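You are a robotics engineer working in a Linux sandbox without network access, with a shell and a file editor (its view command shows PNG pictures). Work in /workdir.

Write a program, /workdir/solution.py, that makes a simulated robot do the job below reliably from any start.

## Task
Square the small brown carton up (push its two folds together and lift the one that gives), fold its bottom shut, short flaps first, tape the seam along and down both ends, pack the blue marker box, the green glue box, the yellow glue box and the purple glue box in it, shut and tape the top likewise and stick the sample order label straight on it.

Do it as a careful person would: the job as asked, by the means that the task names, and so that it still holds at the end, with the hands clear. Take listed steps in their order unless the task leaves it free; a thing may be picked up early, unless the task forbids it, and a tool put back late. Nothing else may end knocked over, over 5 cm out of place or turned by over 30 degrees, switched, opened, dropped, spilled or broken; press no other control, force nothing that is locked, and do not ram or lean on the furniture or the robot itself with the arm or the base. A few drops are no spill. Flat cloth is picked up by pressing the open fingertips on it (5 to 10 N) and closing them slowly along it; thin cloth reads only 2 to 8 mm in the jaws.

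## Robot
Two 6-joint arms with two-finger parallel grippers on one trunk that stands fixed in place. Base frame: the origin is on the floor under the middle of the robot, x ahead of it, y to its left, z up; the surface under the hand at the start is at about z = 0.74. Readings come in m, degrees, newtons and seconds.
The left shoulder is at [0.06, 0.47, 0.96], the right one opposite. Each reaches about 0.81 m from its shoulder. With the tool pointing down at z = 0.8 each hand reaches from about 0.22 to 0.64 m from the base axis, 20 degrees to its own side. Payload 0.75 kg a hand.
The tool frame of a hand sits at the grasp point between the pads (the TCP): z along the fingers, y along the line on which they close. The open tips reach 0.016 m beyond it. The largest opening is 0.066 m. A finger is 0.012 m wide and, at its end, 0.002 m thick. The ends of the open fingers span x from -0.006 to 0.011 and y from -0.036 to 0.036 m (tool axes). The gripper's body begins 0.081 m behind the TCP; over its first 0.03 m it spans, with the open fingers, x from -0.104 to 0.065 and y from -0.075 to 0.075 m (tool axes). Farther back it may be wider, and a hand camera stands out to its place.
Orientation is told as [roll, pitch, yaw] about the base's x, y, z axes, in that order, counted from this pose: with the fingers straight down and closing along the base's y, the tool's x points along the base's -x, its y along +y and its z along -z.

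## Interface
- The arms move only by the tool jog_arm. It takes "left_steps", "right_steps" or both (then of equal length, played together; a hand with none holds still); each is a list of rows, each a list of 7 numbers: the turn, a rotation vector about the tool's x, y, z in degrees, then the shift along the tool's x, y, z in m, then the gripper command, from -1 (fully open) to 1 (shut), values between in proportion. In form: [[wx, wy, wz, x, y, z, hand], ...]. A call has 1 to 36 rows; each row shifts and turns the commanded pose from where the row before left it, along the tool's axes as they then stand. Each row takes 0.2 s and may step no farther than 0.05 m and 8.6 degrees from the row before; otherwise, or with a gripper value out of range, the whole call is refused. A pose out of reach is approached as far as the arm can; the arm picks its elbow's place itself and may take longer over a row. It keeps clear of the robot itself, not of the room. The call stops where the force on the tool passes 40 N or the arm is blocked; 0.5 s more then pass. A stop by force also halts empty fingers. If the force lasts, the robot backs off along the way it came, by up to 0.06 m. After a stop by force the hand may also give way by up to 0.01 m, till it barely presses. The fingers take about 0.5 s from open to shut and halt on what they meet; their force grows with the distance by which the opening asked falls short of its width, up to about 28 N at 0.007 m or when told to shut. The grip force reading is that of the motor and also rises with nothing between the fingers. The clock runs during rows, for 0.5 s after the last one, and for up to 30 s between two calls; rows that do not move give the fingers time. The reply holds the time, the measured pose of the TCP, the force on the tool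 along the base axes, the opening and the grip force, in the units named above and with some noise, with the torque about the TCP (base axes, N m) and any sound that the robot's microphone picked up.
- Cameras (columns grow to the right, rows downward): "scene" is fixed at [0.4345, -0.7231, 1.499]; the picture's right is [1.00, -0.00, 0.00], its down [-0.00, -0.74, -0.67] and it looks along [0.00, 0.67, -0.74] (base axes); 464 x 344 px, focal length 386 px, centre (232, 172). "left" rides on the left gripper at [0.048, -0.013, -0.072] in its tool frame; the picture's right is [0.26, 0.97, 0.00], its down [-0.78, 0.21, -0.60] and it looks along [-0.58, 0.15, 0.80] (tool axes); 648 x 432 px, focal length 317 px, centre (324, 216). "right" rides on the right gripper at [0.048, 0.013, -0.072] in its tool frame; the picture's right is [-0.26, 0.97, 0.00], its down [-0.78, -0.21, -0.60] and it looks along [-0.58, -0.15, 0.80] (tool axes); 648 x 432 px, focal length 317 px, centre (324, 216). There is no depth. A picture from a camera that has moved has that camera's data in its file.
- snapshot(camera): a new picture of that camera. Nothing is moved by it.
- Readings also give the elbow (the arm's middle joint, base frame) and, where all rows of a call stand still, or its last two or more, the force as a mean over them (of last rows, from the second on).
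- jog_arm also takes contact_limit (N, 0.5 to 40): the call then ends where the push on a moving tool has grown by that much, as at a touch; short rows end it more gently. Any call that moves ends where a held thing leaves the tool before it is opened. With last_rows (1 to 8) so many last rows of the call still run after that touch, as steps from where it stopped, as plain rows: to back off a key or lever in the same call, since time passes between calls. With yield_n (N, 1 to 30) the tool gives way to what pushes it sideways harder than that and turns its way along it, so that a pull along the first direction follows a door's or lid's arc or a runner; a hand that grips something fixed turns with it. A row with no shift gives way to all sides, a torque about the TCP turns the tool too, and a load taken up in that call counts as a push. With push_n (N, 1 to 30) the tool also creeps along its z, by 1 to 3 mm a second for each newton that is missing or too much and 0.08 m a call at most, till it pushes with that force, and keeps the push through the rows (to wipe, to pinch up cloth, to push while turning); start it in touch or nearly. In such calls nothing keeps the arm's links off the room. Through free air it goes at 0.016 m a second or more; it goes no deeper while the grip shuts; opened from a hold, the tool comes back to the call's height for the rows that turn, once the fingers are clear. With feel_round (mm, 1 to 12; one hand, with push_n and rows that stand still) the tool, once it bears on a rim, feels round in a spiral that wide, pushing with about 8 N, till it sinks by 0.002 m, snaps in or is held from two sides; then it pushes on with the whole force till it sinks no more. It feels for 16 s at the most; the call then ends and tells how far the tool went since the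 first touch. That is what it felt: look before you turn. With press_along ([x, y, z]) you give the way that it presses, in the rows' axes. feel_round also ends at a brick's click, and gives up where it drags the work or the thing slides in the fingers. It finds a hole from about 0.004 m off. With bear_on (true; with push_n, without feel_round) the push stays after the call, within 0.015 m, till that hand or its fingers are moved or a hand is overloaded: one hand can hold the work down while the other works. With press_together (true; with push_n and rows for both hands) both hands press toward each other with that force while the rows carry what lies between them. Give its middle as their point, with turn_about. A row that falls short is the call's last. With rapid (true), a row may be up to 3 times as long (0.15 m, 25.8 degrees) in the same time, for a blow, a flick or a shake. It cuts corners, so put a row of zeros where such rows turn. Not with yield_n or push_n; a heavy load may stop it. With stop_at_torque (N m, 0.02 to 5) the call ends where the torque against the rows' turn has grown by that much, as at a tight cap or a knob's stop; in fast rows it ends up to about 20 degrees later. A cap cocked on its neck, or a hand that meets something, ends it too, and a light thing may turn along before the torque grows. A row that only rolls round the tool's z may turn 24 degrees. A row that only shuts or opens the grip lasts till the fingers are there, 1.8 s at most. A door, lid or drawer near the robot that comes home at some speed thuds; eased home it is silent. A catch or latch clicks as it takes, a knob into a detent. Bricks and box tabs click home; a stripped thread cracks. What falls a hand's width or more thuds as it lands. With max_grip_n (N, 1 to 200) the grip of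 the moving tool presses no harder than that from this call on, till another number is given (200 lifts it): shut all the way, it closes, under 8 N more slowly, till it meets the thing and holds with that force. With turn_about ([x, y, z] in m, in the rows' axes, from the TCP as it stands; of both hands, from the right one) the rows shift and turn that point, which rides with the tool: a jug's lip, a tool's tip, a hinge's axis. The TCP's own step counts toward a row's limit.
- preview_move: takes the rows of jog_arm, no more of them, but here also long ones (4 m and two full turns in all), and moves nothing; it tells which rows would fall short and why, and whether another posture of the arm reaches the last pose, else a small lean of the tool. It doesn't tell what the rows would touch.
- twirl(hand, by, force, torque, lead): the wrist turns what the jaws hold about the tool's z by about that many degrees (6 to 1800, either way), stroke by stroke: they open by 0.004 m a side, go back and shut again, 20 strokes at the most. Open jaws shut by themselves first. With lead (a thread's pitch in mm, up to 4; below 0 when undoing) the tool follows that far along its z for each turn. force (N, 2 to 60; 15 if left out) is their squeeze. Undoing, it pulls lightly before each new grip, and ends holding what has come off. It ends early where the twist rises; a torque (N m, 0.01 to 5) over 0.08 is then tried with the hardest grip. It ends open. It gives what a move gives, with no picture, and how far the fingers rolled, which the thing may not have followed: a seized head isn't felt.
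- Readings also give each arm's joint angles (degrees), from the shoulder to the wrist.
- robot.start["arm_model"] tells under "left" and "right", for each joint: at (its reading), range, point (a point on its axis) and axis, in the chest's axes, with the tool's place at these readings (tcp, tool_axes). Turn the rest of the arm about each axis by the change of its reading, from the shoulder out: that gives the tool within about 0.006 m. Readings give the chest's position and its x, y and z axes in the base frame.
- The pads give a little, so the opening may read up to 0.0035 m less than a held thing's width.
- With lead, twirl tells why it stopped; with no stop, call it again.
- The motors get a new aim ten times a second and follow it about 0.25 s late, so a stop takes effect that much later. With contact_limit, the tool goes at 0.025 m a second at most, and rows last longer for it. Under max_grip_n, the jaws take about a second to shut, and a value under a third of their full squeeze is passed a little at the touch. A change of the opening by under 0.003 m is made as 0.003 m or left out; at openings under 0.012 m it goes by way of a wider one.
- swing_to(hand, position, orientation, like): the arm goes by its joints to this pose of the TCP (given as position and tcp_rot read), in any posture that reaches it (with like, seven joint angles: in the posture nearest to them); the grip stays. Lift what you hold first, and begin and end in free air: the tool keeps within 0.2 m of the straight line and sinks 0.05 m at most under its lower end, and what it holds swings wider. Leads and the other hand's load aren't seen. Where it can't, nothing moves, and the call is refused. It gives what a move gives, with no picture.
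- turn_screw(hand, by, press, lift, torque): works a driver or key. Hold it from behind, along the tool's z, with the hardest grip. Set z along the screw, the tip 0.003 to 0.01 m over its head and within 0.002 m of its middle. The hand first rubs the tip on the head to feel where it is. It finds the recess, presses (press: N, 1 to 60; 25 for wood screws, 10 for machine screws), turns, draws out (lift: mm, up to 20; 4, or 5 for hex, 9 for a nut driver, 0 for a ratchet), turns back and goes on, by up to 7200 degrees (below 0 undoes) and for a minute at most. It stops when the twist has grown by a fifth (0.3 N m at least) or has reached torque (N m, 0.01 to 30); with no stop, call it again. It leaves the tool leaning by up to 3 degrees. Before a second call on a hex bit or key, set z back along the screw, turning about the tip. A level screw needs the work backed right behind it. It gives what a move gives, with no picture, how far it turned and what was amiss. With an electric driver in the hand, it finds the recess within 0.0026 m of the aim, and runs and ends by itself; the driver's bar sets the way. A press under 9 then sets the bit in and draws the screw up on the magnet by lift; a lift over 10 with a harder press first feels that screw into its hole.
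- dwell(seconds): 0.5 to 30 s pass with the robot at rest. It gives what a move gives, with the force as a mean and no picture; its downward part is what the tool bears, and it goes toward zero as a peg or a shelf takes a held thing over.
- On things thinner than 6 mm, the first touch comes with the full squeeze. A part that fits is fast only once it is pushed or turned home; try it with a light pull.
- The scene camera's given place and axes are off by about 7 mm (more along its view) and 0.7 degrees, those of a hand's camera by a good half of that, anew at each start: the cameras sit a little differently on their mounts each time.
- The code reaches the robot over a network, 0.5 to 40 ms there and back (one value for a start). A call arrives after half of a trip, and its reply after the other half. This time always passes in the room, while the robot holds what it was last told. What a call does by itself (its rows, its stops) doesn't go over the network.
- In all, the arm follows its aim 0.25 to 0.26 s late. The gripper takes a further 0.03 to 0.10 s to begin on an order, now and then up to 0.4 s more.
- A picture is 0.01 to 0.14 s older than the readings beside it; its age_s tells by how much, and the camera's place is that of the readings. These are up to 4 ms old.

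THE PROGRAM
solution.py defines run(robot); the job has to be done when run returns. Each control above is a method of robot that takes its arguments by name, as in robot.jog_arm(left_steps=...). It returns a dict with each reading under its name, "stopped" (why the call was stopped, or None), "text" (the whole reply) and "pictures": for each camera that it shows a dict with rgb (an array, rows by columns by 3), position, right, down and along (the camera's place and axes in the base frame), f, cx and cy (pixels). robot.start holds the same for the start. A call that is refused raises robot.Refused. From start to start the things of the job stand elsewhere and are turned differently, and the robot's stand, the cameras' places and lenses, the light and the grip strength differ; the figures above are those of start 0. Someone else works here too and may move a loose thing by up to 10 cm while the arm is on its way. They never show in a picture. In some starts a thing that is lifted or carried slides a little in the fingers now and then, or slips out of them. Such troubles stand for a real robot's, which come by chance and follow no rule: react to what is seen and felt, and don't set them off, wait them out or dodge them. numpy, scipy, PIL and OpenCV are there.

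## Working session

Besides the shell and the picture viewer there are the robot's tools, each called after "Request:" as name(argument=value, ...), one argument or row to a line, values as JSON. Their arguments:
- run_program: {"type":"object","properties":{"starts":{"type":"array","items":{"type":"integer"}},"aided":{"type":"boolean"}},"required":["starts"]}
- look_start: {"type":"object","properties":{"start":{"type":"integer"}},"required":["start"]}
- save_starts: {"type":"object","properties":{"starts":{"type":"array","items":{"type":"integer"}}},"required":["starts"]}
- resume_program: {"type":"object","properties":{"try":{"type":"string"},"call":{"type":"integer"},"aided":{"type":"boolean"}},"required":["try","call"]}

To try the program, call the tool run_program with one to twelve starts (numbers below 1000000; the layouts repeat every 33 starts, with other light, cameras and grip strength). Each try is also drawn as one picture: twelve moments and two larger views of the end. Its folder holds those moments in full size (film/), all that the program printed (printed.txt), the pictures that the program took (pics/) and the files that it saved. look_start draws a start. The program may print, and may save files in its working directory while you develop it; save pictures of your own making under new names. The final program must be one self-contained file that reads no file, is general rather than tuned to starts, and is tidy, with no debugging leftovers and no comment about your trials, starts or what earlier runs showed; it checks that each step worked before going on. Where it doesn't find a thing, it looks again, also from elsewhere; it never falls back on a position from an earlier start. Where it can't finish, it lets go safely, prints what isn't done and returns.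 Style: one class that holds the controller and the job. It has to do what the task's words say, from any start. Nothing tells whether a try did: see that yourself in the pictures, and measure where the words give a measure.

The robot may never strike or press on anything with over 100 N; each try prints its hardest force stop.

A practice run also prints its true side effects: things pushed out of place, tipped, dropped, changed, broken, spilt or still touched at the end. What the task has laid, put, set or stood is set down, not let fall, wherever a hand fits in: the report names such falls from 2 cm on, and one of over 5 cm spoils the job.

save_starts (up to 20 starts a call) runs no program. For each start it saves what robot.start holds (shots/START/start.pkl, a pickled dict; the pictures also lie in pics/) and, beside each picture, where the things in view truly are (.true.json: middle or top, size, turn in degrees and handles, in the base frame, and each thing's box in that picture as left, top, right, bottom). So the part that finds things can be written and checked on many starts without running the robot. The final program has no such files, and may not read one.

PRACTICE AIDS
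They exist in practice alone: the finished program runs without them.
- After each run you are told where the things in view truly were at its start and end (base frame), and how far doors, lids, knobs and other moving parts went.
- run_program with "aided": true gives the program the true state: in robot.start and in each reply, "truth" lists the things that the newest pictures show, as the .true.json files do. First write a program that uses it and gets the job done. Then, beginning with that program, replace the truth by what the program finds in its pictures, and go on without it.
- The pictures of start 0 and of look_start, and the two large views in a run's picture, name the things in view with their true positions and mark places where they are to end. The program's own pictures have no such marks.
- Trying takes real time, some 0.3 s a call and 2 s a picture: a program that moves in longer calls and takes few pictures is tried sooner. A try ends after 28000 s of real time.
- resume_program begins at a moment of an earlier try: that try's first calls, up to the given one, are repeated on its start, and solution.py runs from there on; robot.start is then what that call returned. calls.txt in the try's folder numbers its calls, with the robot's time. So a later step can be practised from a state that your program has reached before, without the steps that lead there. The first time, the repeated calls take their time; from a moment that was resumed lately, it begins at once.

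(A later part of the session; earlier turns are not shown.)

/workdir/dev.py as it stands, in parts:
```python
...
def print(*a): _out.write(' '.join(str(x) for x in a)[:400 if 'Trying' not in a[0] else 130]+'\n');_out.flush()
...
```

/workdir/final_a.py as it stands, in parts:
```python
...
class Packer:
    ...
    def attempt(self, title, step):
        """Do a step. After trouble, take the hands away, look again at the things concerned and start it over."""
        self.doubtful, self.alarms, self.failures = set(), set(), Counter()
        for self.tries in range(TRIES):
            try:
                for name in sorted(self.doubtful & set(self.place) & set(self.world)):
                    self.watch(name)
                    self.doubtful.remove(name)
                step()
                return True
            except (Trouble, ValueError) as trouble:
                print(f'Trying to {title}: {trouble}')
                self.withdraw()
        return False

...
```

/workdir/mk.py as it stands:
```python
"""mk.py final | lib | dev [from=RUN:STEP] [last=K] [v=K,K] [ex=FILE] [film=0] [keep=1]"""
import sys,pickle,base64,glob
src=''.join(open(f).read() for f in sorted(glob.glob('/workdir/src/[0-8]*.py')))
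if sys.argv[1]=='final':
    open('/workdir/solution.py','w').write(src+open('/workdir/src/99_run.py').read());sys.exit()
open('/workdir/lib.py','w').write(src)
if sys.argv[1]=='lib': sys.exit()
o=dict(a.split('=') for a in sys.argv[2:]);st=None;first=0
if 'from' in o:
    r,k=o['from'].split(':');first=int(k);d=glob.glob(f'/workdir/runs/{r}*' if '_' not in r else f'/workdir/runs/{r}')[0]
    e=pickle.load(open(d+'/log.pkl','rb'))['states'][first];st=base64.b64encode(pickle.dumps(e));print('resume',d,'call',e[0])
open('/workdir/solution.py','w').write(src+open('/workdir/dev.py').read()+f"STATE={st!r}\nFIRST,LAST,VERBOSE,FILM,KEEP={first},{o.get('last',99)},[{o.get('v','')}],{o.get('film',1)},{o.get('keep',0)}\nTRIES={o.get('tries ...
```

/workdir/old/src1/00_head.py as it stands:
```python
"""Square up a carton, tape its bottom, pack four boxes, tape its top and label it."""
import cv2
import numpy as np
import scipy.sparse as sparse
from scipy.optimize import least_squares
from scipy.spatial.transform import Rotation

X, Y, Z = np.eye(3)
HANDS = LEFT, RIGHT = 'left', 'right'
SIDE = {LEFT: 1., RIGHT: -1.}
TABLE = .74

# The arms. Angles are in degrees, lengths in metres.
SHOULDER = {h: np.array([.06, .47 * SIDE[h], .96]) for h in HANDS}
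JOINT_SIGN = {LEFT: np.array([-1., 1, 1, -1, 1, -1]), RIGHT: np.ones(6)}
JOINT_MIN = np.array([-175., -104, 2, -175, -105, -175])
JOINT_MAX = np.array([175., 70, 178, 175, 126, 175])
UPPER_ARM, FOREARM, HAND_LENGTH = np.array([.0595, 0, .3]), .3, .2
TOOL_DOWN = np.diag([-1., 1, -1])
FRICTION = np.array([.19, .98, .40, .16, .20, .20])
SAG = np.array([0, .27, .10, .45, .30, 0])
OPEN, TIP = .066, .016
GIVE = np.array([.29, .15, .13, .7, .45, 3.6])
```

```bash
cd /workdir && cat src/30_see.py; grep -n "def gun_\|def resting\|def gun_grasp" -A14 src/06_solid.py src/08_vision.py src/05_math.py src/00_head.py | cut -d- -f3- | head -90
```

```text
    # ---- Seeing

    def shape(self, name, stance=None):
        return partial(carton_shape, stance or self.stance) if name == 'carton' else partial(resting_shape, name)

    def spread(self, name, stance=None):
        return np.array([.03, .03, 15] + LOOSENESS[stance or self.stance] * (name == 'carton'))

    def note(self, name, figures):
        """Keep where a thing is, and the room that it takes up."""
        self.place[name] = figures = np.array(figures, float)
        if name == 'gun':
            self.world[name] = gun_solids(resting(name, figures))
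        elif name == 'label':
            self.world['feeder'] = [cuboid(flat_pose(*figures), FEEDER, (.025, 0, FEEDER[2] / 2))]
        if name != 'gun':
            self.world[name], = self.shape(name)(figures).values()

    def picture(self, camera):
        shot = self.call('snapshot', camera=camera)['pictures'][camera]
        told = pose(shot['position'], np.column_stack([shot['right'], shot['down'], shot['along']]))
        view = SimpleNamespace(hand=camera, pose=told @ self.lens, rgb=np.ascontiguousarray(shot['rgb']), odds={}, fingers=[],
                               white=self.white.get(camera), f=shot['f'], centre=np.array([shot['cx'], shot['cy']]) - .5)
        if camera in HANDS:
            self.mount[camera], view.q = inverse(self.read(camera)) @ told, self.joints(camera)
            view.mount = inverse(forward(self.nominal[camera], view.q)) @ told
            view.pose = camera_pose(view, self.arm[camera])
            view.fingers = finger_outlines(view, self.tool(camera), self.opening(camera))
        return view

    def vantage(self, hand, point, offset):
        """A free posture in which the camera sees a point, clear of the fingers, from about this offset."""
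        for nearer in np.arange(0, 1, .1):
            eye = point + offset + nearer * (SHOULDER[hand] + (.2, -.1 * SIDE[hand], .25) - point - offset)
            camera = pose(eye, frame(point - eye, X) @ rz(np.arange(0, 360, 15)) @ rx(-15))
            q = postures(self.arm[hand], camera @ inverse(self.mount[hand])).reshape(-1, 6)
            q = q[(leeway(q) > 6) & (np.abs(q[:, 4]) > 15)]
            q = q[self.clearance(hand, q) > .04] if len(q) else q
            if len(q):
                return min(q, key=lambda p: np.abs(p - self.goal[hand]).sum() + np.abs(p - REST).sum())
        return REST

    def guesses(self, name, views, within):
        """Ways in which a thing may stand: as it was last or, failing that, otherwise and within this distance of there."""
        stance, figures = self.stance, self.place.get(name, np.array([.45, 0, -90 * (name == 'carton')]))
        if name in self.place:
            yield stance, figures
        if not within:
            return
        ways = [(stance, figures)]
        if name == 'carton':
            early = stance in ('flat', 'lying') or (stance == 'upended' and figures[[5, 7]].max() < 45)
            ways = ways[:name in self.place] + [(way, np.r_[figures[:3], shear, flaps * 2])
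                                                for k, (way, shear, *flaps) in enumerate(STAGES) if way == stance or (early and k < 5)]
        floor = level(TABLE + .01)
        allowed = (norm(GRID - figures[:2]) < within) & (distance(floor, [self.table]) == 0)
        allowed &= distance(floor, self.solids((name, 'table', 'stand') + ('feeder',) * (name == 'label'))) > .01
        for stance, figures in ways:
            for found in search(views, self.shape(name, stance), figures, allowed, 2 if name == 'carton' else 4):
                yield stance, found

    def recognise(self, name, views, within, least=.65):
        """Find a thing in pictures, with at least this share of its outline in place."""
        fits = []
        for stance, figures in self.guesses(name, views, within):
            found = fit(views, self.shape(name, stance), figures, self.spread(name, stance))
            if found.share > least and found.count > 25:
                fits.append((found, stance))
                if found.share > .85 and found.count > 40:
                    break
        if fits:
            found, self.stance = max(fits, key=lambda f: f[0].count * f[0].share ** 2)
            self.note(name, found.figures)
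        return bool(fits)

    def watch(self, name, hands=HANDS):
        """Look at a thing from the sides, and from elsewhere if it isn't found there."""
        if self.rehearsal:
            return
        views, hands = [], [h for h in hands if not self.held[h]]
        self.park(*(h for h in HANDS if h not in hands))
        self.gap.update({h: OPEN for h in hands})
        for offset, within, least in ((-.08, .26, .33), .15, .72), ((-.2, .15, .4), .3, .65), ((.05, .3, .4), 2, .55):
            point = np.mean(self.world[name], axis=(0, 1))
            self.travel({h: self.vantage(h, point, np.array(offset) * (1, SIDE[h], 1)) for h in hands})
            views += [self.picture(h) for h in hands]
            if self.recognise(name, views, within, least):
                self.align_scene()
                return
        raise Trouble(f'the {name} is not to be seen')

    def confirm(self, name, camera='scene'):
        """With the hands over a thing, see that it is still there. What was doubted in this step has been looked at anew."""
        if self.rehearsal:
            return None
        view, spread = self.picture(camera), self.spread(name)
        spread[3:] /= 10
        found = fit([view], self.shape(name), self.place[name], spread, .02)
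        change = found.figures - self.place[name]
        there = found.wrong < found.count * (1 + (name == 'gun')) + 10 and norm(change[:2]) < .012 and abs(change[2]) < 6
        if not there and (name, camera) not in self.alarms:
            self.alarms.add((name, camera))
            self.doubtful.add(name)
            raise Trouble(f'the {name} is not where it was')
        if there and camera in HANDS and found.share > .8:
            self.note(name, found.figures)
        return view

    def inspect(self, hand, cameras, slide, droop=.5, twist=.5):
        """See that a thing is still in the hand, and how it sits there now. Returns whether that could be made out."""
        def shape(figures):
            return dict(list(posed_shape(held.name, T @ screw(figures) @ held.pose).items())[:1])

        if self.rehearsal:
            return True
        held, T = self.held[hand], self.tool(hand)
        self.expect(abs(self.opening(hand) - held.width) < .007, f'the {held.name} is no longer in the fingers')
        views, spread = [self.picture(camera) for camera in cameras], np.array([slide, slide / 5, slide, droop, 5, twist])
        swings = (0, 7, 14, 21, -7, -14) if held.name == 'gun' else (0,)
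        found = max((fit(views, shape, np.r_[0, 0, 0, 0, swing, 0.], spread, .015) for swing in swings), key=lambda f: f.count * f.share)
        seen = found.share > .45 and found.count > 30
        if seen:
            held.pose, held.points = screw(found.figures) @ held.pose, carry(screw(found.figures), held.points)
        return seen

    def align_scene(self):
        """Make the scene camera agree with the hands' cameras on where the things are."""
        view = self.picture('scene')
        view.white = self.white.setdefault('scene', white_balance([view]))
        shapes = [self.shape(name)(self.place[name]) for name in self.place if name in self.world and name != 'label']
        self.lens = self.lens @ correction(view, shapes)

    def survey(self):
        """Tour the table with both cameras, work out the arms' errors from what they see, and find the things."""
        tour = SURVEY + self.random.normal(0, 2, SURVEY.shape) * bool(self.white)
        self.travel({h: tour[0] for h in HANDS})
        views = []
        for q in tour:
            self.sweep({h: q for h in HANDS})
            views += [self.picture(h) for h in HANDS]
        self.white = {h: white_balance([view for view in views if view.hand == h]) for h in HANDS}
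        pairs, rays = shared_points(views)
        arms = calibration(views, pairs, rays)
        self.expect(arms, 'the pictures do not fit together')
        self.arm, self.place = arms, {}
        self.world = {name: self.world[name] for name in ('table', 'stand')}
        for view in views:
            view.white, view.pose = self.white[view.hand], camera_pose(view, arms[view.hand])
        self.world['leaflet'] = leaflet_solids(triangulated(views, pairs, rays))
        self.table = table_top(views)
        for name in 'carton', 'gun', 'label', *BOXES:
            self.expect(self.recognise(name, views, 2, .55), f'the {name} is not to be seen')
        motion = levelling(views, [(self.shape(name), self.place[name]) for name in ('gun', *BOXES)])
        for hand in HANDS:
            arms[hand].base = motion @ arms[hand].base
        for view in views:
            view.pose = motion @ view.pose
        for name in self.place:
            self.recognise(name, views, 0, .55)
        self.home = dict(self.place)
        self.align_scene()
        self.world['beside'] = [block([0, self.table[:, 1].max() + .03, 0], [2, 2, .8])]
src/06_solid.py:53:def resting(name, figures):
    return flat_pose(*figures, {'gun': TABLE + .029, 'label': FEEDER_TOP}.get(name, TABLE))


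def posed_shape(name, T):
    if name == 'gun':
        leader = [cuboid(T @ pose((.109, -.012, 0), rz(-60)), (.1, .002, .048)), cuboid(T, (.02, .02, .048), ROLLER)]
        return {'orange': disc(T, .0545, .048, (.039, .0075, 0)) + leader,
                'blue': [cuboid(T, (.118, .024, .03), (-.094, -.017, 0))] + disc(T, .037, .001, (.039, .0075, .025))}
    if name == 'label':
        return {'white': [cuboid(T, LABEL)]}
    return {name: [cuboid(T, BOXES[name], BOXES[name][2] / 2 * Z)]}


src/06_solid.py:67:def resting_shape(name, figures):
    return posed_shape(name, resting(name, figures))


src/06_solid.py:71:def gun_grasp(slant, turn=0.):
    return pose([-.055, -.017, -.003], rz(turn) @ pointing(-X, -slant))


def label_grasp(turn, dip, yaw, x=0., z=0.):
    return pose((x, 0, z), ry(dip) @ rz(yaw)) @ tips(np.zeros(3), frame(X, -turn * Y))


src/06_solid.py:79:def gun_solids(T):
    return [cuboid(T, (.13, .024, .03), (-.088, -.017, 0)), cuboid(T, (.104, .104, .058), (.039, .0075, 0)),
            cuboid(T @ pose((.117, -.035, 0), rz(-15)), (.074, .04, .058))]


def leaflet_solids(points):
    """The leaflet leans back by 35 degrees behind the work. It is placed by the points that were seen on it."""
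    x, y, z = points[(np.abs(points - (.8, 0, .91)) < (.25, .6, .08)).all(1)].T
    if len(x) < 20:
        return [block([.62, -.4, 0], [2, .4, 1.02])]
    foot = x - (z - TABLE) * sin(35) / cos(35)
    line = least_squares(lambda c: c[0] + c[1] * y - foot, [np.median(foot), 0], loss='cauchy', f_scale=.005)
    middle = np.percentile(y[np.abs(line.fun) <= np.median(np.abs(line.fun))], [1, 99]).mean()
    return [cuboid(flat_pose(line.x @ [1, middle], middle, -atan(line.x[1], 1)) @ pose(R=ry(35)), (.03, .5, .34), (.01, 0, .17))]
```

```bash
cd /workdir && cat > solution.py <<'E'
def run(robot):
    s=robot.start
    print(s['text'][:1500])
    r=robot.snapshot(camera='scene')
    for t in r.get('truth',[]):
        if 'gun' in str(t)[:80]: print(t)
    r=robot.snapshot(camera='right')
    for t in r.get('truth',[]):
        if 'gun' in str(t)[:80]: print(t)
E
cat src/10_motion.py
```

```text
class Packer:
    """The controller and the job."""

    def __init__(self, robot):
        self.robot = robot
        self.reply = robot.start
        self.heard = ''
        self.tries = 0
        self.random = np.random.default_rng(0)

        # The arms: their models, what they were told, and what they hold and push.
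        self.nominal = {h: arm_model(h) for h in HANDS}
        self.arm = dict(self.nominal)
        self.aim = {h: self.read(h) for h in HANDS}
        self.adrift = {h: True for h in HANDS}
        self.goal = {h: self.joints(h) for h in HANDS}
        self.lead = {h: np.zeros(6) for h in HANDS}
        self.trim = {h: np.zeros(6) for h in HANDS}
        self.gap = {h: OPEN for h in HANDS}
        self.push = {h: np.zeros(3) for h in HANDS}
        self.held = {h: None for h in HANDS}

        # Planning: whether motions are only thought through and need room to spare, the wrists' postures and what may be touched.
        self.rehearsal, self.wary = False, 0
        self.flip = {}
        self.touching = ()

        # The room: the figures of the things, and the cuboids that fill them and the furniture.
        self.white, self.mount, self.lens = {}, {}, pose()
        self.stance = 'flat'
        self.place = {}
        self.world = {'table': [block([-1, -2, 0], [2, 2, TABLE])], 'stand': [block([-1, -.65, 0], [.182, .65, .838])],
                      'leaflet': leaflet_solids(np.zeros((0, 3)))}
        self.table = None
        self.zones = []
        self.home = {}
        self.doubtful, self.alarms, self.failures = set(), set(), Counter()

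    # ---- Readings and motion

    def call(self, name, **arguments):
        """Call the robot. If it refuses or stops, go on from where the arms have got to."""
        if self.rehearsal:
            return None
        try:
            reply = getattr(self.robot, name)(**arguments)
        except self.robot.Refused as refusal:
            reply = {'text': '', 'stopped': str(refusal)}
        self.heard += ''.join(line for line in reply['text'].splitlines() if line.startswith('heard'))
        if 'left_position' in reply:
            self.reply = reply
        if reply['stopped'] or 'would meet' in reply['text']:
            self.adopt(*HANDS)
            raise Trouble(reply['stopped'] or 'the robot is in its own way')
        return reply

    def expect(self, good, trouble):
        if not (good or self.rehearsal):
            raise Trouble(trouble)

    def require(self, test, trouble):
        """A condition that is only tested in a rehearsal."""
        if self.rehearsal and not test():
            raise Trouble(trouble)

    def listen(self, sound, trouble):
        """Expect a sound since the last time."""
        heard, self.heard = self.heard, ''
        self.expect(sound in heard, trouble)

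    def read(self, hand):
        R = Rotation.from_euler('xyz', self.reply[hand + '_tcp_rot'], degrees=True).as_matrix() @ TOOL_DOWN
        return pose(self.reply[hand + '_position'], R)

    def joints(self, hand):
        return np.delete(self.reply[hand + '_joint angles'], 2)

    def target(self, hand):
        return forward(self.arm[hand], self.goal[hand])

    def tool(self, hand):
        """Where the tool truly is."""
        if self.rehearsal:
            return self.target(hand)
        q = self.joints(hand)
        return forward(self.arm[hand], q) @ inverse(forward(self.nominal[hand], q)) @ self.read(hand)

    def opening(self, hand):
        return self.reply[hand + '_finger_gap']

    def command(self, hand):
        """The pose to ask for so that the arm gets to its goal despite friction, sag and load, and pushes as it should."""
        T, axes, origins = chain(self.arm[hand], self.goal[hand])
        held = self.held[hand] or EMPTY
        own, load, pushing = (np.sum(axes * np.cross(point - origins, force), axis=1) for point, force in (
            (origins[3] + .08 * T[:3, 2], 9.81 * Z), (carry(T, held.points.mean(0)), 9.81 * held.mass * Z),
            (carry(T, held.tip), self.push[hand])))
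        q = self.goal[hand] + FRICTION * self.lead[hand] + self.trim[hand]
        return forward(self.nominal[hand], np.clip(q + SAG * own + GIVE * (load + pushing), JOINT_MIN + .1, JOINT_MAX - .1))

    def play(self, paths, hold=1, gaps=None, pushes=None, **options):
        """Follow lists of joint angles, one for each row, while the openings and the pushes go over to new ones."""
        if self.rehearsal:
            return self.imagine(paths, gaps or {})
        count = max(len(p) for p in paths.values()) + hold
        gaps = {h: (self.gap[h], (gaps or {}).get(h, self.gap[h])) for h in paths}
        pushes = {h: (self.push[h], (pushes or {}).get(h, self.push[h])) for h in paths}
        for first in range(0, count, 36):
            steps = {}
            for hand, path in paths.items():
                rows = steps[hand + '_steps'] = []
                for k in range(first, min(first + 36, count)):
                    q = path[min(k, len(path) - 1)]
                    step, self.goal[hand] = q - self.goal[hand], q
                    share = min(1, (k + 1) / len(path))
                    self.gap[hand], self.push[hand] = (a + share * (b - a) for a, b in (gaps[hand], pushes[hand]))
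                    self.lead[hand] = np.clip(self.lead[hand] + step / .06, -1, 1)
                    self.trim[hand] = self.trim[hand] * np.exp(-np.abs(step).max() / 15)
                    aim = self.command(hand)
                    far, turn = apart(self.aim[hand], aim)
                    aim = blend(self.aim[hand], aim, 1 / max(1, far / .0495, turn / 8.5))
                    row, self.aim[hand] = inverse(self.aim[hand]) @ aim, aim
                    shut = float(np.clip(1 - 2 * self.gap[hand] / OPEN, -1, 1))
                    rows.append([*rotvec(row[:3, :3]).tolist(), *row[:3, 3].tolist(), shut])
            self.call('jog_arm', **steps, **options)
        return None

    def adopt(self, *hands):
        for hand in hands:
            self.goal[hand], self.lead[hand], self.trim[hand] = self.joints(hand), np.zeros(6), np.zeros(6)
            self.push[hand], self.adrift[hand] = np.zeros(3), True
            self.aim[hand] = self.command(hand)

    def move(self, *marks, speed=.12, turn=30., **options):
        """Take the tools along straight lines through marks, each of which has a pose for one hand or both."""
        poses = {h: [self.target(h)] for h in HANDS if any(h in mark for mark in marks)}
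        for mark in marks:
            legs = {h: (way[-1], mark.get(h, way[-1])) for h, way in poses.items()}
            seconds = max(max(far / speed, angle / turn) for far, angle in (apart(*leg) for leg in legs.values()))
            rows = int(seconds / .2 - 1e-6) + 1
            for hand, way in poses.items():
                way += [blend(*legs[hand], (k + 1) / rows) for k in range(rows)]
        paths = {}
        for hand, way in poses.items():
            path = min(postures(self.arm[hand], np.array(way)), key=lambda q: np.abs(q[0] - self.goal[hand]).sum())
            if leeway(path[1:]).min() < 0 or np.abs(np.diff(path, axis=0)).max() > 30:
                raise Trouble(f'the {hand} arm cannot follow its way')
            paths[hand] = path[1:]
        self.play(paths, **options)

    def probe(self, mark):
        """A slow move that should touch nothing, and stops if it does."""
        self.move(mark, speed=.025, contact_limit=min(16 + 4 * self.tries, 40))

    def shift(self, steps, **options):
        self.move({h: shifted(self.target(h), step) for h, step in steps.items()}, **options)

    def sweep(self, ends):
        """Take the arms to these postures by their joints. Where the wrist bends over to its other side, they pause while it is straight."""
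        paths = {h: [self.goal[h]] for h in ends}
        for hand, end in ends.items():
            path, start, stops = paths[hand], self.goal[hand], [end]
            if start[4] * end[4] < 0:
                stops = [start + (end - start) * start[4] / (start - end)[4]] * 5 + stops
            for stop in stops:
                marks = forward(self.arm[hand], np.linspace(path[-1], stop, 9))
                far, angle = np.max([apart(a, b) for a, b in zip(marks, marks[1:])], axis=0) * 8
                rows = int(max(far / .04, angle / 7.5, np.abs(stop - path[-1]).max() / 9) * (1.5 if self.held[hand] else 1)) + 1
                path += list(np.linspace(path[-1], stop, rows + 1)[1:])
        self.play({h: path[1:] for h, path in paths.items()})

    def settle(self, *hands, tolerance=.0015):
        """In free air, take out what is left between the goal and the arm."""
        for _ in range(3):
            off = [h for h in hands if apart(self.tool(h), self.target(h))[0] > tolerance]
            if not off:
                return
            for hand in off:
                q = nearest_posture(self.arm[hand], self.tool(hand), self.goal[hand])
                error = self.goal[hand] - (self.joints(hand) if q is None or abs(q[4]) < 15 else q)
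                wrong = np.abs(error) > tolerance * np.array([45, 45, 60, 100, 100, 200])
                behind = np.sign(error) == np.sign(self.lead[hand])
                self.trim[hand] = self.trim[hand] + wrong * error * np.where(behind, 1, .5)
                self.lead[hand] = np.where(wrong, np.sign(error), self.lead[hand])
            self.play({h: [self.goal[h]] for h in off})

    def anchor(self, hand):
        """In free air, swing to the goal, which makes the robot's commanded pose known again."""
        aim = self.command(hand)
        angles = Rotation.from_matrix(aim[:3, :3] @ TOOL_DOWN).as_euler('xyz', degrees=True)
        like = np.insert(self.goal[hand], 2, 0)
        self.call('swing_to', hand=hand, position=aim[:3, 3].tolist(), orientation=angles.tolist(), like=like.tolist())
        self.aim[hand], self.adrift[hand] = aim, False

    def grip(self, gaps, force=200):
        self.play({h: [self.goal[h]] for h in gaps}, hold=5, gaps=gaps, **{'max_grip_n': force} if force else {})

    def press(self, pushes):
        self.play({h: [self.goal[h]] * 4 for h in pushes}, pushes=pushes)

    def follow(self, hand, way):
        """Where a pushing hand has sunk in, go after it so that the push keeps up. Returns by how much."""
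        total = 0
        for _ in range(2):
            more = min((self.tool(hand) - self.target(hand))[:3, 3] @ way - .004, .016 - total)
            if more > .002:
                self.shift({hand: more * way}, speed=.02)
                total += more
        return total
```

Request:
resume_program(
  try="124_start308",
  call=502,
  aided=true,
)

```text
start 308: the program ran to its end; ended at 964 s after 2 calls; force stops 0; side effects: none; picture: runs/125_start308/film.png
truly, at the start (base frame, m): small brown carton middle [0.453, 0.017, 0.742], turned -76.0 degrees; blue marker box middle [0.481, 0.221, 0.76], turned -152.0 degrees; small brown carton inside top [0.41, 0.007, 0.828], turned -76.0 degrees; green glue box middle [0.397, 0.38, 0.761], turned 55.0 degrees; yellow glue box middle [0.31, 0.233, 0.754], turned 153.0 degrees; purple glue box middle [0.576, 0.459, 0.754], turned 148.0 degrees; sample order label middle [0.524, -0.334, 0.815], turned -96.0 degrees; small brown carton front bottom flap middle [0.362, -0.005, 0.742], turned to 0.0 degrees (shut 90.0, open 0.0); small brown carton left bottom flap middle [0.357, 0.03, 0.749], turned to 0.0 degrees (shut 90.0, open 0.0); small brown carton back bottom flap middle [0.403, -0.17, 0.752], turned to 0.0 degrees (shut 90.0, open 0.0); small brown carton left wall middle [0.445, 0.051, 0.749], turned to 2.0 degrees (shut 90.0, open 0.0); small brown carton left top flap middle [0.532, 0.073, 0.749], turned to 0.0 degrees (shut 90.0, open 0.0); small brown carton back wall middle [0.494, -0.147, 0.752], turned to 178.0 degrees (shut 90.0, open 0.0); small brown carton front top flap middle [0.544, 0.04, 0.742], turned to 0.0 degrees (shut 90.0, open 0.0); small brown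 carton back top flap middle [0.585, -0.125, 0.752], turned to 0.0 degrees (shut 90.0, open 0.0)
truly, at the end (base frame, m): small brown carton middle [0.359, -0.138, 0.792], turned 160.0 degrees; blue marker box middle [0.374, -0.058, 0.806], turned 70.0 degrees; green glue box middle [0.365, -0.075, 0.765], turned 72.0 degrees; yellow glue box middle [0.407, -0.001, 0.761], turned 160.0 degrees; purple glue box middle [0.409, -0.093, 0.761], turned 72.0 degrees; sample order label middle [0.524, -0.334, 0.815], turned -96.0 degrees; small brown carton back wall middle [0.414, 0.027, 0.792], turned to 91.7 degrees (shut 90.0, open 0.0); small brown carton back top flap middle [0.403, -0.005, 0.87], turned to 51.9 degrees (shut 90.0, open 0.0); small brown carton back bottom flap middle [0.4, -0.014, 0.742], turned to 90.2 degrees (shut 90.0, open 0.0); small brown carton right top flap middle [0.312, -0.027, 0.829], turned to 104.0 degrees (shut 90.0, open 0.0); small brown carton left top flap middle [0.462, -0.084, 0.829], turned to 104.0 degrees (shut 90.0, open 0.0); small brown carton left bottom flap middle [0.46, -0.083, 0.746], turned to 89.9 degrees (shut 90.0, open 0.0); small brown carton left wall middle [0.501, -0.097, 0.792], turned to 88.3 degrees (shut 90.0, open 0.0); small brown carton front top flap middle [0.371, -0.106, 0.87], turned to 52.0 degrees (shut 90.0, open 0.0); small brown carton front bottom flap middle [0.374, -0.097, 0.742], turned to 90.2 degrees (shut 90.0, open 0.0); label feeder middle [0.55, -0.337, 0.777], turned -96.0 degrees
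truly, parts that move: small brown carton front bottom flap turns from 90 (shut) to 0 (open) degrees: 0 at the start, 0 to 90.7 on the way, 90.2 at the end; small brown carton left bottom flap turns from 90 (shut) to 0 (open) degrees: 0 at the start, 0 to 172 on the way, 89.9 at the end; small brown carton back bottom flap turns from 90 (shut) to 0 (open) degrees: 0 at the start, 0 to 90.7 on the way, 90.2 at the end; small brown carton left wall turns from 90 (shut) to 0 (open) degrees: 2 at the start, 2 to 134.1 on the way, 88.3 at the end; small brown carton left top flap turns from 90 (shut) to 0 (open) degrees: 0 at the start, -41.6 to 172 on the way, 104 at the end; small brown carton back wall turns from 90 (shut) to 0 (open) degrees: 178 at the start, 45.9 to 178 on the way, 91.7 at the end; small brown carton front top flap turns from 90 (shut) to 0 (open) degrees: 0 at the start, -38.9 to 90.7 on the way, 52 at the end; small brown carton back top flap turns from 90 (shut) to 0 (open) degrees: 0 at the start, -43.2 to 90.7 on the way, 51.9 at the end
time: 963.9
left_position: [0.4556, 0.091, 0.8492]
left_tcp_rot: [-0.6, -80.8, -104.5]
left_ft_force: [0.6, -0.5, 2.3]
left_wrist_torque: [0.14, -0.09, 0.09]
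left_finger_gap: 0.0657
left_grasp_force: 0.0
left_joint angles: [22.9, 52.6, 0.0, 82.8, 88.9, 78.0, -134.6]
left_elbow: [0.3129, 0.3628, 1.0949]
right_position: [0.5257, -0.5365, 1.0968]
right_tcp_rot: [-22.0, 43.4, -150.5]
right_ft_force: [-1.5, 0.7, -0.4]
right_wrist_torque: [0.01, 0.0, 0.01]
right_finger_gap: 0.0657
right_grasp_force: 0.0
right_joint angles: [-26.4, 15.4, 0.0, 75.0, 47.6, 87.0, 113.7]
right_elbow: [0.1831, -0.5311, 1.233]
left joints allow a turn about the tool's z of: [40.0, -310.0]
chest position: [-0.0, -0.0, 0.96]
chest axes: [[1.0, 0.0, 0.0], [0.0, 1.0, 0.0], [0.0, 0.0, 1.0]]
```

Request:
resume_program(
  try="124_start308",
  call=481,
  aided=true,
)

```text
start 308: the program ran to its end; ended at 917 s after 2 calls; force stops 0; side effects: none; picture: runs/126_start308/film.png
truly, at the start (base frame, m): small brown carton middle [0.453, 0.017, 0.742], turned -76.0 degrees; blue marker box middle [0.481, 0.221, 0.76], turned -152.0 degrees; small brown carton inside top [0.41, 0.007, 0.828], turned -76.0 degrees; green glue box middle [0.397, 0.38, 0.761], turned 55.0 degrees; yellow glue box middle [0.31, 0.233, 0.754], turned 153.0 degrees; purple glue box middle [0.576, 0.459, 0.754], turned 148.0 degrees; sample order label middle [0.524, -0.334, 0.815], turned -96.0 degrees; small brown carton front bottom flap middle [0.362, -0.005, 0.742], turned to 0.0 degrees (shut 90.0, open 0.0); small brown carton left bottom flap middle [0.357, 0.03, 0.749], turned to 0.0 degrees (shut 90.0, open 0.0); small brown carton back bottom flap middle [0.403, -0.17, 0.752], turned to 0.0 degrees (shut 90.0, open 0.0); small brown carton left wall middle [0.445, 0.051, 0.749], turned to 2.0 degrees (shut 90.0, open 0.0); small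 brown carton left top flap middle [0.532, 0.073, 0.749], turned to 0.0 degrees (shut 90.0, open 0.0); small brown carton back wall middle [0.494, -0.147, 0.752], turned to 178.0 degrees (shut 90.0, open 0.0); small brown carton front top flap middle [0.544, 0.04, 0.742], turned to 0.0 degrees (shut 90.0, open 0.0); small brown carton back top flap middle [0.585, -0.125, 0.752], turned to 0.0 degrees (shut 90.0, open 0.0)
truly, at the end (base frame, m): small brown carton middle [0.359, -0.138, 0.792], turned 160.0 degrees; blue marker box middle [0.374, -0.058, 0.806], turned 70.0 degrees; green glue box middle [0.365, -0.075, 0.765], turned 72.0 degrees; yellow glue box middle [0.407, -0.001, 0.761], turned 160.0 degrees; purple glue box middle [0.409, -0.093, 0.761], turned 72.0 degrees; sample order label middle [0.524, -0.334, 0.815], turned -96.0 degrees; small brown carton front top flap middle [0.371, -0.106, 0.87], turned to 52.0 degrees (shut 90.0, open 0.0); label feeder middle [0.55, -0.337, 0.777], turned -96.0 degrees; small brown carton left top flap middle [0.462, -0.084, 0.829], turned to 104.0 degrees (shut 90.0, open 0.0); small brown carton left wall middle [0.501, -0.097, 0.792], turned to 88.3 degrees (shut 90.0, open 0.0); small brown carton back top flap middle [0.403, -0.005, 0.87], turned to 51.9 degrees (shut 90.0, open 0.0); blue tape gun middle [0.744, -0.272, 0.788], turned 159.0 degrees; small brown carton left bottom flap middle [0.46, -0.083, 0.746], turned to 89.9 degrees (shut 90.0, open 0.0); small brown carton front bottom flap middle [0.374, -0.097, 0.742], turned to 90.2 degrees (shut 90.0, open 0.0)
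truly, parts that move: small brown carton front bottom flap turns from 90 (shut) to 0 (open) degrees: 0 at the start, 0 to 90.7 on the way, 90.2 at the end; small brown carton left bottom flap turns from 90 (shut) to 0 (open) degrees: 0 at the start, 0 to 172 on the way, 89.9 at the end; small brown carton back bottom flap turns from 90 (shut) to 0 (open) degrees: 0 at the start, 0 to 90.7 on the way, 90.2 at the end; small brown carton left wall turns from 90 (shut) to 0 (open) degrees: 2 at the start, 2 to 134.1 on the way, 88.3 at the end; small brown carton left top flap turns from 90 (shut) to 0 (open) degrees: 0 at the start, -41.6 to 172 on the way, 104 at the end; small brown carton back wall turns from 90 (shut) to 0 (open) degrees: 178 at the start, 45.9 to 178 on the way, 91.7 at the end; small brown carton front top flap turns from 90 (shut) to 0 (open) degrees: 0 at the start, -38.9 to 90.7 on the way, 52 at the end; small brown carton back top flap turns from 90 (shut) to 0 (open) degrees: 0 at the start, -43.2 to 90.7 on the way, 51.9 at the end
time: 916.9
left_position: [0.3793, 0.3957, 1.1427]
left_tcp_rot: [-3.2, -14.9, 0.6]
left_ft_force: [1.5, -0.2, 1.1]
left_wrist_torque: [-0.01, -0.06, 0.0]
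left_finger_gap: 0.0657
left_grasp_force: 0.0
left_joint angles: [13.3, -14.3, 0.0, 90.8, -0.4, 88.4, 13.4]
left_elbow: [0.0439, 0.4738, 1.2649]
right_position: [0.4958, -0.2846, 1.1229]
right_tcp_rot: [-46.1, -37.9, 89.9]
right_ft_force: [1.0, 0.4, -1.9]
right_wrist_torque: [-0.06, 0.12, 0.03]
right_finger_gap: 0.0
right_grasp_force: 23.7
right_joint angles: [19.1, -9.3, 0.0, 105.7, 19.9, 28.8, -66.7]
right_elbow: [0.0701, -0.4671, 1.266]
right joints allow a turn about the tool's z of: [240.0, -110.0]
chest position: [-0.0, -0.0, 0.96]
chest axes: [[1.0, 0.0, 0.0], [0.0, 1.0, 0.0], [0.0, 0.0, 1.0]]
heard: thud
stopped in row 35 (right hand): the held thing left the tool; the commanded pose is now the measured one
{'name': 'blue tape gun', 'centre': [0.743, -0.276, 0.793], 'size': [0.307, 0.125, 0.058], 'yaw': 167.0, 'tilt': 49, 'foot_top_z': [0.686, 0.899], 'handles': [[0.837, -0.285, 0.778]]}
{'name': 'blue tape gun', 'centre': [0.744, -0.273, 0.79], 'size': [0.307, 0.125, 0.058], 'yaw': 163.0, 'tilt': 42, 'foot_top_z': [0.691, 0.889], 'handles': [[0.837, -0.288, 0.778]]}
```

```bash
cd /workdir && cp final_a.py solution.py; for d in runs/1[0-2][0-9]_start*; do n=$(wc -l < $d/calls.txt); if [ $n -gt 400 ]; then f=$d/printed.txt; [ -f $d/out.txt ] && f=$d/out.txt; echo "$(basename $d) $(grep -h 'left the tool\|no longer in' $d/printed.txt | sed 's/Trying to //; s/: stopped in row/ r/; s/ hand): the held.*//' | cut -c1-60| tr '\n' ';')"; fi; done
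```

```text
100_start120 
101_start121 
101_start122 
101_start124 
105_start124 
106_start127 
106_start128 
106_start130 
108_start130 
110_start109 
110_start112 
110_start114 
112_start117 
112_start118 
112_start126 
113_start117 
114_start119 
114_start131 
114_start137 
114_start159 
117_start199 
117_start200 
117_start201 
117_start202 
118_start200 
118_start204 
118_start205 
118_start207 
119_start210 
119_start212 
119_start214 
119_start216 
120_start219 
120_start222 
120_start223 
120_start224 
120_start226 
120_start227 
120_start228 
121_start226 
122_start228 
123_start300 make room r 4 (left;
123_start301 make room r 4 (left;
123_start302 
123_start303 pack the green box r 4 (left;
123_start304 make room r 4 (left;pack the green box r 14 (left;
123_start305 make room r 10 (left;
124_start306 
124_start307 make room r 4 (left;
124_start308 make room r 4 (left;tape the top r 35 (right;
124_start309 
124_start310 
124_start311 pack the green box r 4 (left;
125_start308 
126_start308 stopped in row 35 (right;
```

```bash
cd /workdir && cat sm.sh; for d in runs/1[0-2][0-9]_start*; do n=$(wc -l < $d/calls.txt); if [ $n -gt 400 ]; then x=$(cat $d/*.txt | grep -h 'left the tool\|no longer in' | sed 's/Trying to //; s/: stopped in row/ r/; s/ hand): the held.*//' | cut -c1-70| sort -u| tr '\n' ';'); [ -n "$x" ] && echo "$(basename $d) $x"; fi; done; cat dev.py | head -70
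```

```text
#!/bin/bash
# sm.sh RUN : troubles, insides and sounds of each start
for d in runs/$1_*; do echo "--- $d $(tail -1 $d/out.txt)"; grep -E "Trying|STOP|SHORT|Not done|Error|inside|do stroke|tight" $d/out.txt | cut -c1-${2:-120}; done
110_start109 STOP 75 stopped in row 4 (left;make room r 4 (left;
110_start112 STOP 340 stopped in row 4 (left;pack the green box r 4 (left;
118_start207 STOP 207 stopped in row 8 (right;tape the bottom r 8 (right;
119_start216 STOP 199 stopped in row 6 (right;tape the bottom r 6 (right;
120_start227 STOP 62 stopped in row 4 (left;make room r 4 (left;
123_start300 make room r 4 (left;
123_start301 make room r 4 (left;
123_start303 pack the green box r 4 (left;
123_start304 make room r 4 (left;pack the green box r 14 (left;
123_start305 make room r 10 (left;
124_start307 make room r 4 (left;
124_start308 make room r 4 (left;tape the top r 35 (right;
124_start311 pack the green box r 4 (left;
126_start308 stopped in row 35 (right;


import pickle,base64,traceback,time
np.set_printoptions(precision=3,suppress=True,linewidth=200)
_out=open('out.txt','w')
def print(*a): _out.write(' '.join(str(x) for x in a)[:400 if 'Trying' not in a[0] else 130]+'\n');_out.flush()
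def I(v): return '('+','.join(str(int(round(x))) for x in v)+')'
LOG=SimpleNamespace(n=0,T={},states={},views=[],step=0,calls=[],film=[],fits=[])
def true_place(T,n,stance):
    try:
        if n=='carton':
            P={k[19:]:t for k,t in T.items() if k.startswith('small brown carton')};t=P['']
            if stance=='flat': return np.r_[(np.array(t['centre'])+rz(t['yaw'])@X*.085)[:2],t['yaw']]
            W={k:np.array(P[k+' wall']['centre']) for k in('left','right','back') if k+' wall' in P};o=np.array(t['centre'])
            if 'back' in W: return np.r_[((o+W['back'])/2)[:2],t['yaw']]
            return None
        t=[T[k] for k in T if {'label':'order label','gun':'tape gun','blue':'blue marker'}.get(n,n) in k][0]
        return np.r_[t['centre'][:2],t['yaw']+(90 if n=='label' else 0)]
    except (KeyError,IndexError): return None
class Dev(Packer):
    def call(s,name,**a):
        if s.rehearsal: return None
        s.robot.last={'text':'','stopped':'refused'}
        try: return Packer.call(s,name,**a)
        finally: s.log(name,s.robot.last)
    def log(s,name,r):
        LOG.n+=1
        if name=='snapshot': LOG.now={t['name']:t for t in r.get('truth',[])};LOG.T.update(LOG.now)
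        LOG.calls.append((LOG.n,name,{k:v for k,v in s.reply.items() if k not in('pictures','text','truth')},dict(s.goal)))
        if r.get('stopped'): print('STOP',LOG.n,r['stopped'][:110])
        if 'short by' in r['text']: print('SHORT',LOG.n,[l[:200] for l in r['text'].split('\n') if 'short by' in l])
        h=[l[:60] for l in r['text'].split('\n') if l.startswith('heard')]
        if h: print('   ',LOG.n,*h)
    def picture(s,hand):
        v=Packer.picture(s,hand)
        if LOG.step or KEEP: LOG.views.append(dict(vars(v),odds={},rgb=cv2.imencode('.png',v.rgb)[1],n=LOG.n,step=LOG.step,truth=LOG.now,tool={h:s.tool(h) for h in HANDS},place=dict(s.place),stance=s.stance,held=dict(s.held)))
        return v
    def recognise(s,name,views,within,*a):
        b=s.place.get(name);LOG.fits=[];ok=Packer.recognise(s,name,views,within,*a);f=s.place.get(name);t=true_place(LOG.T,name,s.stance)
        if (LOG.step and (within or name!='carton')) or not ok: print('  see',LOG.n,name,'' if ok else 'NOT',*([] if f is None else [I(np.r_[f[:2]*1e3,f[2:]]),'' if b is None else 'moved'+I(np.r_[(f-b)[:2]*1e3,f[2]-b[2]]),'' if t is None else 'err'+I(np.r_[(f[:2]-t[:2])*1e3,wrap(f[2]-t[2],180)])]),*['%.2f %d'%(x.share,x.count) for x in sorted(LOG.fits,key=lambda x:-x.share)[:2]],*[s.stance,len(LOG.fits)]*(len(LOG.fits)>1))
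        return ok
    def find_label(s):
        if s.rehearsal: return Packer.find_label(s)
        f=Packer.find_label(s);print('  label',None if f is None else I(f*[1e3,1e3,1]),'%.2f %d'%(LOG.fits[-1].share,LOG.fits[-1].count));return f
    def inspect(s,*h,**k):
        LOG.fits=[];ok=Packer.inspect(s,*h,**k)
        if LOG.fits:
            f=max(LOG.fits,key=lambda f:f.count*f.share);o='';t=LOG.T.get('blue tape gun')
            if t and s.held[h[0]].name=='gun':
                W=inverse(s.tool(RIGHT)@s.held[RIGHT].pose);a,b=carry(W,t['centre']),carry(W,t['handles'][0])-(-.094,-.017,0);o='true roller'+I((a+1.5*(a-b)*[0,1,1])*1e3)+' centre'+I(a*1e3)
            print('  inspect',LOG.n,I(f.figures*[1e3,1e3,1e3,1,1,1]),'%.2f %d'%(f.share,f.count),o)
        return ok
    def confirm(s,*a):
        try:
            LOG.fits=[];b=s.place[a[0]]
            try: return Packer.confirm(s,*a)
            finally:
                for f in LOG.fits: print('  conf',LOG.n,a[0],I((f.figures-b)[:3]*[1e3,1e3,1]),f.count,f.wrong)
        except Trouble as e:
            if not LENIENT: raise
            print('  (would stop)',e)
    def look_inside(s,n):
        if s.rehearsal: return Packer.look_inside(s,n)
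        u=9,9
        try: u=Packer.look_inside(s,n);return u
        finally:
            f=true_place(LOG.T,'carton','upright');o=f'  inside {n[0]}={u[0]*1e3:.0f},{u[1]*1e3:.0f}'
            for b in BOXES:
                t=[t for k,t in LOG.now.items() if k.startswith(b) and 'box' in k]
                if t and f is not None and b not in s.world: f[2]=wrap(f[2],180);o+=' '+b[0]+I(np.r_[carry(inverse(flat_pose(*f)),t[0]['centre'])*1e3,wrap(t[0]['yaw']-f[2],180),t[0]['tilt']])
```

```bash
cd /workdir
python3 mk.py dev tries=6; sed -n 70,140p dev.py; cat src/00_head.py
```

```text
                if t and f is not None and b not in s.world: f[2]=wrap(f[2],180);o+=' '+b[0]+I(np.r_[carry(inverse(flat_pose(*f)),t[0]['centre'])*1e3,wrap(t[0]['yaw']-f[2],180),t[0]['tilt']])
            print(o)
    def cstr(s):
        o=''
        for t in sorted(LOG.now.values(),key=lambda t:t['name']):
            n=t['name']
            if n=='small brown carton': o=f"B{I(np.array(t['centre'])*1e3)} y{t['yaw']:.0f} t{t['tilt']} "+o
            elif 'now' in t and (abs(t['now'])>2.5) and 'back wall' not in n and 'right wall' not in n: o+=''.join(w[0] for w in n.split()[3:] if w!='flap').upper()+f"{t['now']:.0f} "
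        return o
    def tell(s,tag='',hands=HANDS,snap=True):
        if s.rehearsal: return
        if snap: LOG.film.append((LOG.n+1,LOG.step,cv2.imencode('.jpg',s.call('snapshot',camera='scene')['pictures']['scene']['rgb'])[1]))
        o=f'[{LOG.n}] {tag} '
        for h in hands: o+=f"{h[0].upper()}{I(s.tool(h)[:3,3]*1e3)} e{I((s.tool(h)-s.target(h))[:3,3]*1e3)} F{I(s.reply[h+'_ft_force'])} g{s.opening(h)*1e3:.0f}| "
        if snap and getattr(s.held[RIGHT],'name','')=='gun' and RIGHT in hands and 'blue tape gun' in LOG.now:
            t=LOG.now['blue tape gun'];T=s.tool(RIGHT);y=T[:3,1]*np.sign(s.held[RIGHT].pose[1,1]);d=np.array(t['centre'])-t['handles'][0];x=unit(d-y*(d@y))
            G=pose(t['centre'],np.c_[x,y,np.cross(x,y)])@pose(R=rz(np.degrees(np.arcsin(d@y/norm(d))-np.arcsin(.017/norm(d)))));W=inverse(s.rim()@pose(.002*Z))
            o+='roller'+I(carry(W@G,ROLLER)*1e3)+' model'+I(carry(W@T@s.held[RIGHT].pose,ROLLER)*1e3)+' '
        print(o+(s.cstr() if snap else ''))
    def move(s,*marks,**o):
        try: Packer.move(s,*marks,**o)
        finally:
            if LOG.step in VERBOSE and not s.rehearsal: s.tell('',[h for h in HANDS if any(h in m for m in marks)])
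    def follow(s,*a):
        f=Packer.follow(s,*a);s.tell(f'follow {f*1e3:.0f}',[RIGHT]);return f
    def route(s,h,end,k):
        c=s.clearance(h,end)
        if c<.012: print('  tight',h,'%.0f'%(c*1e3))
        return Packer.route(s,h,end,k)
    def perform(s,action,variants=((),),hands=HANDS,touching=()):
        def told(*v):
            a,w=(v[1].func,v[1].args) if v and isinstance(v[-1],partial) else (action,v)
            if not s.rehearsal: print('  do',getattr(a,'__name__',None) or a.func.__name__,str([x if isinstance(x,(str,int)) else round(float(x),3) for x in w if np.isscalar(x)]),[s.flip[h] for h in hands])
            return action(*v)
        return Packer.perform(s,told,variants,hands,touching)
    def attempt(s,title,step):
        if title not in s.steps(): return Packer.attempt(s,title,step)
        k=list(s.steps()).index(title)
        if k<FIRST: return True

        LOG.step=k;LOG.states[k]=(LOG.n,pickle.dumps({k:v for k,v in vars(s).items() if k not in('robot','reply')}),pickle.dumps(LOG.T))
        if k>LAST: raise KeyboardInterrupt
        print(f'== {k} {title} n{LOG.n} t{s.reply["time"]:.0f}')
        try: return Packer.attempt(s,title,step)
        finally:
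            if FILM: s.tell('end',[])
_fit=fit
def fit(*a,**k):
    f=_fit(*a,**k);LOG.fits.append(f);return f
class Proxy:
    def __init__(s,r): s.r=r;s.start=r.start;s.Refused=r.Refused
    def __getattr__(s,name):
        def f(**a): s.last=getattr(s.r,name)(**a);return s.last
        return f
def run(robot):
    c=Dev(Proxy(robot))
    if STATE:
        n,st,T=pickle.loads(base64.b64decode(STATE));LOG.n=n;vars(c).update(pickle.loads(st));LOG.T=pickle.loads(T);c.home=c.home or dict(c.place)
    try: job(c)
    except KeyboardInterrupt: pass
    except Exception: _out.write(traceback.format_exc()[-700:])
    finally:
        print('time',c.reply['time'],'calls',LOG.n);pickle.dump(vars(LOG),open('log.pkl','wb'))
def job(c): c.work()
"""Square up a carton, tape its bottom, pack four boxes, tape its top and label it."""
from collections import Counter
from contextlib import suppress
from functools import partial
from itertools import combinations, product
from types import SimpleNamespace

import cv2
import numpy as np
from scipy.optimize import least_squares
from scipy.sparse import csgraph
from scipy.spatial.transform import Rotation

X, Y, Z = np.eye(3)
HANDS = LEFT, RIGHT = 'left', 'right'
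SIDE, OTHER = {LEFT: 1., RIGHT: -1.}, {LEFT: RIGHT, RIGHT: LEFT}
TABLE = .74
TRIES = 8

# The arms. Angles are in degrees, lengths in metres.
SHOULDER = {h: np.array([.06, .47 * SIDE[h], .96]) for h in HANDS}
JOINT_SIGN = {LEFT: np.array([-1., 1, 1, -1, 1, -1]), RIGHT: np.ones(6)}
JOINT_MIN = np.array([-175., -104, 2, -175, -105, -175])
JOINT_MAX = np.array([175., 70, 178, 175, 126, 175])
UPPER_ARM, FOREARM, HAND_LENGTH = np.array([.0595, 0, .3]), .3, .2
TOOL_DOWN = np.diag([-1., 1, -1])
FRICTION = np.array([.19, .98, .40, .16, .20, .20])
SAG = np.array([0, .27, .10, .45, .30, 0])
ARM_MASSES, SHOULDER_TORQUE = np.array([1.26, 1.18, .485]), 14.
OPEN, TIP = .066, .016
GIVE = np.array([.29, .15, .13, .7, .45, 3.6])

# Spheres that fill a hand, in the tool's axes: x, y, z, radius, and the jaw that they ride on.
HAND_SPHERES = np.array([(0, jaw * y, z, r, jaw) for jaw in (-1, 1) for y, z, r in (
    (.001, .011, .005), (.004, -.003, .009), (.008, -.022, .015), (.013, -.052, .024))]
    + [(0, y, -.093, .023, 0) for y in (-.058, -.02, .02, .058)]
    + [(.042, y, -.094, .024, 0) for y in (-.012, .012)]
    + [(x, 0, -.125, .033, 0) for x in (-.045, -.083)] + [(0, 0, z, .037, 0) for z in (-.13, -.17, -.21)])
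MOUNTS = np.array([SHOULDER[h] - .11 * Z for h in HANDS]), np.full(2, .12)
CUBE = np.array(list(product((-.5, .5), repeat=3)))

# Postures that show the table from many sides, and the spread of each arm's errors.
SURVEY = np.array([[-8., 3, 81, 29, 105, 50], [-35, -27, 154, 85, 57, 115], [-42, -41, 138, 83, 70, 122],
                   [-14, 25, 68, 87, 106, 68], [31, 14, 68, 33, 109, 40], [29, 36, 66, 5, 71, -92],
                   [65, 12, 87, -58, 88, -87], [65, -38, 139, -91, 22, -133], [70, -8, 130, -121, 30, -111],
                   [68, -18, 132, -41, 45, -3], [13, -13, 100, 14, 88, 13]])
SPREAD = np.array([1.5, .7, .7, 4, 2, 3, .003, .003, .003, .4, .4, .01, .004, .004, .004, .4, .4, .4])
REST = np.array([13., -13, 90, 0, 88, 13])

# The things. The carton's length, width and height are those between its creases.
LENGTH, WIDTH, HEIGHT, BOARD = .24, .17, .101, .0035
LONG_FLAP, SHORT_FLAP = .087, .082
BOXES = {'yellow': (.11, .053, .028), 'purple': (.11, .053, .028), 'green': (.102, .042, .042), 'blue': (.14, .04, .04)}
LABEL, DROOP, FEEDER, FEEDER_TOP = (.114, .076, .0005), 13, (.12, .118, .075), .816
ROLLER, SLANTS = np.array([.1415, -.0505, 0]), (50, 42, 34, 28, 22, 14, 6)
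EMPTY = SimpleNamespace(points=np.zeros((1, 3)), width=0, mass=0, tip=TIP * Z)

# Where the carton best stands while its bottom is shut, while it is packed and while its top is shut.
SEALING, FILLING, CLOSING = np.array([(.37, -.05, -20), (.38, .025, -25), (.386, -.055, -20)])

# For each box: its place and yaw in the carton, its roll, the tool's tilt, and by how much the fingers open to let it go.
PACKING = {'yellow': ((0, .04, 0), 0, 18, 0, .006), 'purple': ((.045, -.03, 0), -90, 0, 22, .006),
           'green': ((-.011, -.028, 0), -90, 0, 22, .005), 'blue': ((-.01, -.006, .041), -90, 0, 22, .02)}

# After each box: between which marks along the carton the middles of boxes must lie, for the next box and the short flaps.
MARKS = {'yellow': [('yellow', -.008, .008)], 'purple': [('purple', .038, .058)],
         'green': [('purple', .02, .039), ('green', -.024, 0)], 'blue': [('blue', -.014, .003)]}

# The stages of the carton, with the angles of its walls, long flaps and short flaps, and how far they may be off in each stance.
STAGES = [('flat', 2, 0, 0), ('lying', 25, 0, 0), ('lying', 50, 0, 0), ('lying', 85, 0, 0),
          *((stance, 90, *flaps) for stance in ('upended', 'upright') for flaps in ((0, 0), (0, 100), (52, 100), (90, 100)))]
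LOOSENESS = {'flat': [.01] * 5, 'lying': [10, 3, 3, 3, 3], 'upended': [3, 15, 15, 15, 15], 'upright': [.5, 15, 15, 15, 15]}

# Colours: least and most hue, and least saturation.
COLOURS = {'brown': (15, 47, .2), 'orange': (12, 42, .42), 'yellow': (43, 70, .22), 'green': (120, 180, .23),
           'purple': (250, 330, .14), 'blue': (200, 240, .35), 'table': (180, 225, .13)}
# Colours inside the carton: the logarithms of red and of blue over green, less those of the card.
TINTS = {'brown': (0, 0), 'yellow': (0, -.35), 'purple': (.1, .55), 'green': (-.5, .05), 'blue': (-.5, .6)}
CELL = .005
GRID = np.stack(np.meshgrid(np.arange(.1, 1.05, CELL), np.arange(-.75, .75, CELL), indexing='ij'), -1)
```

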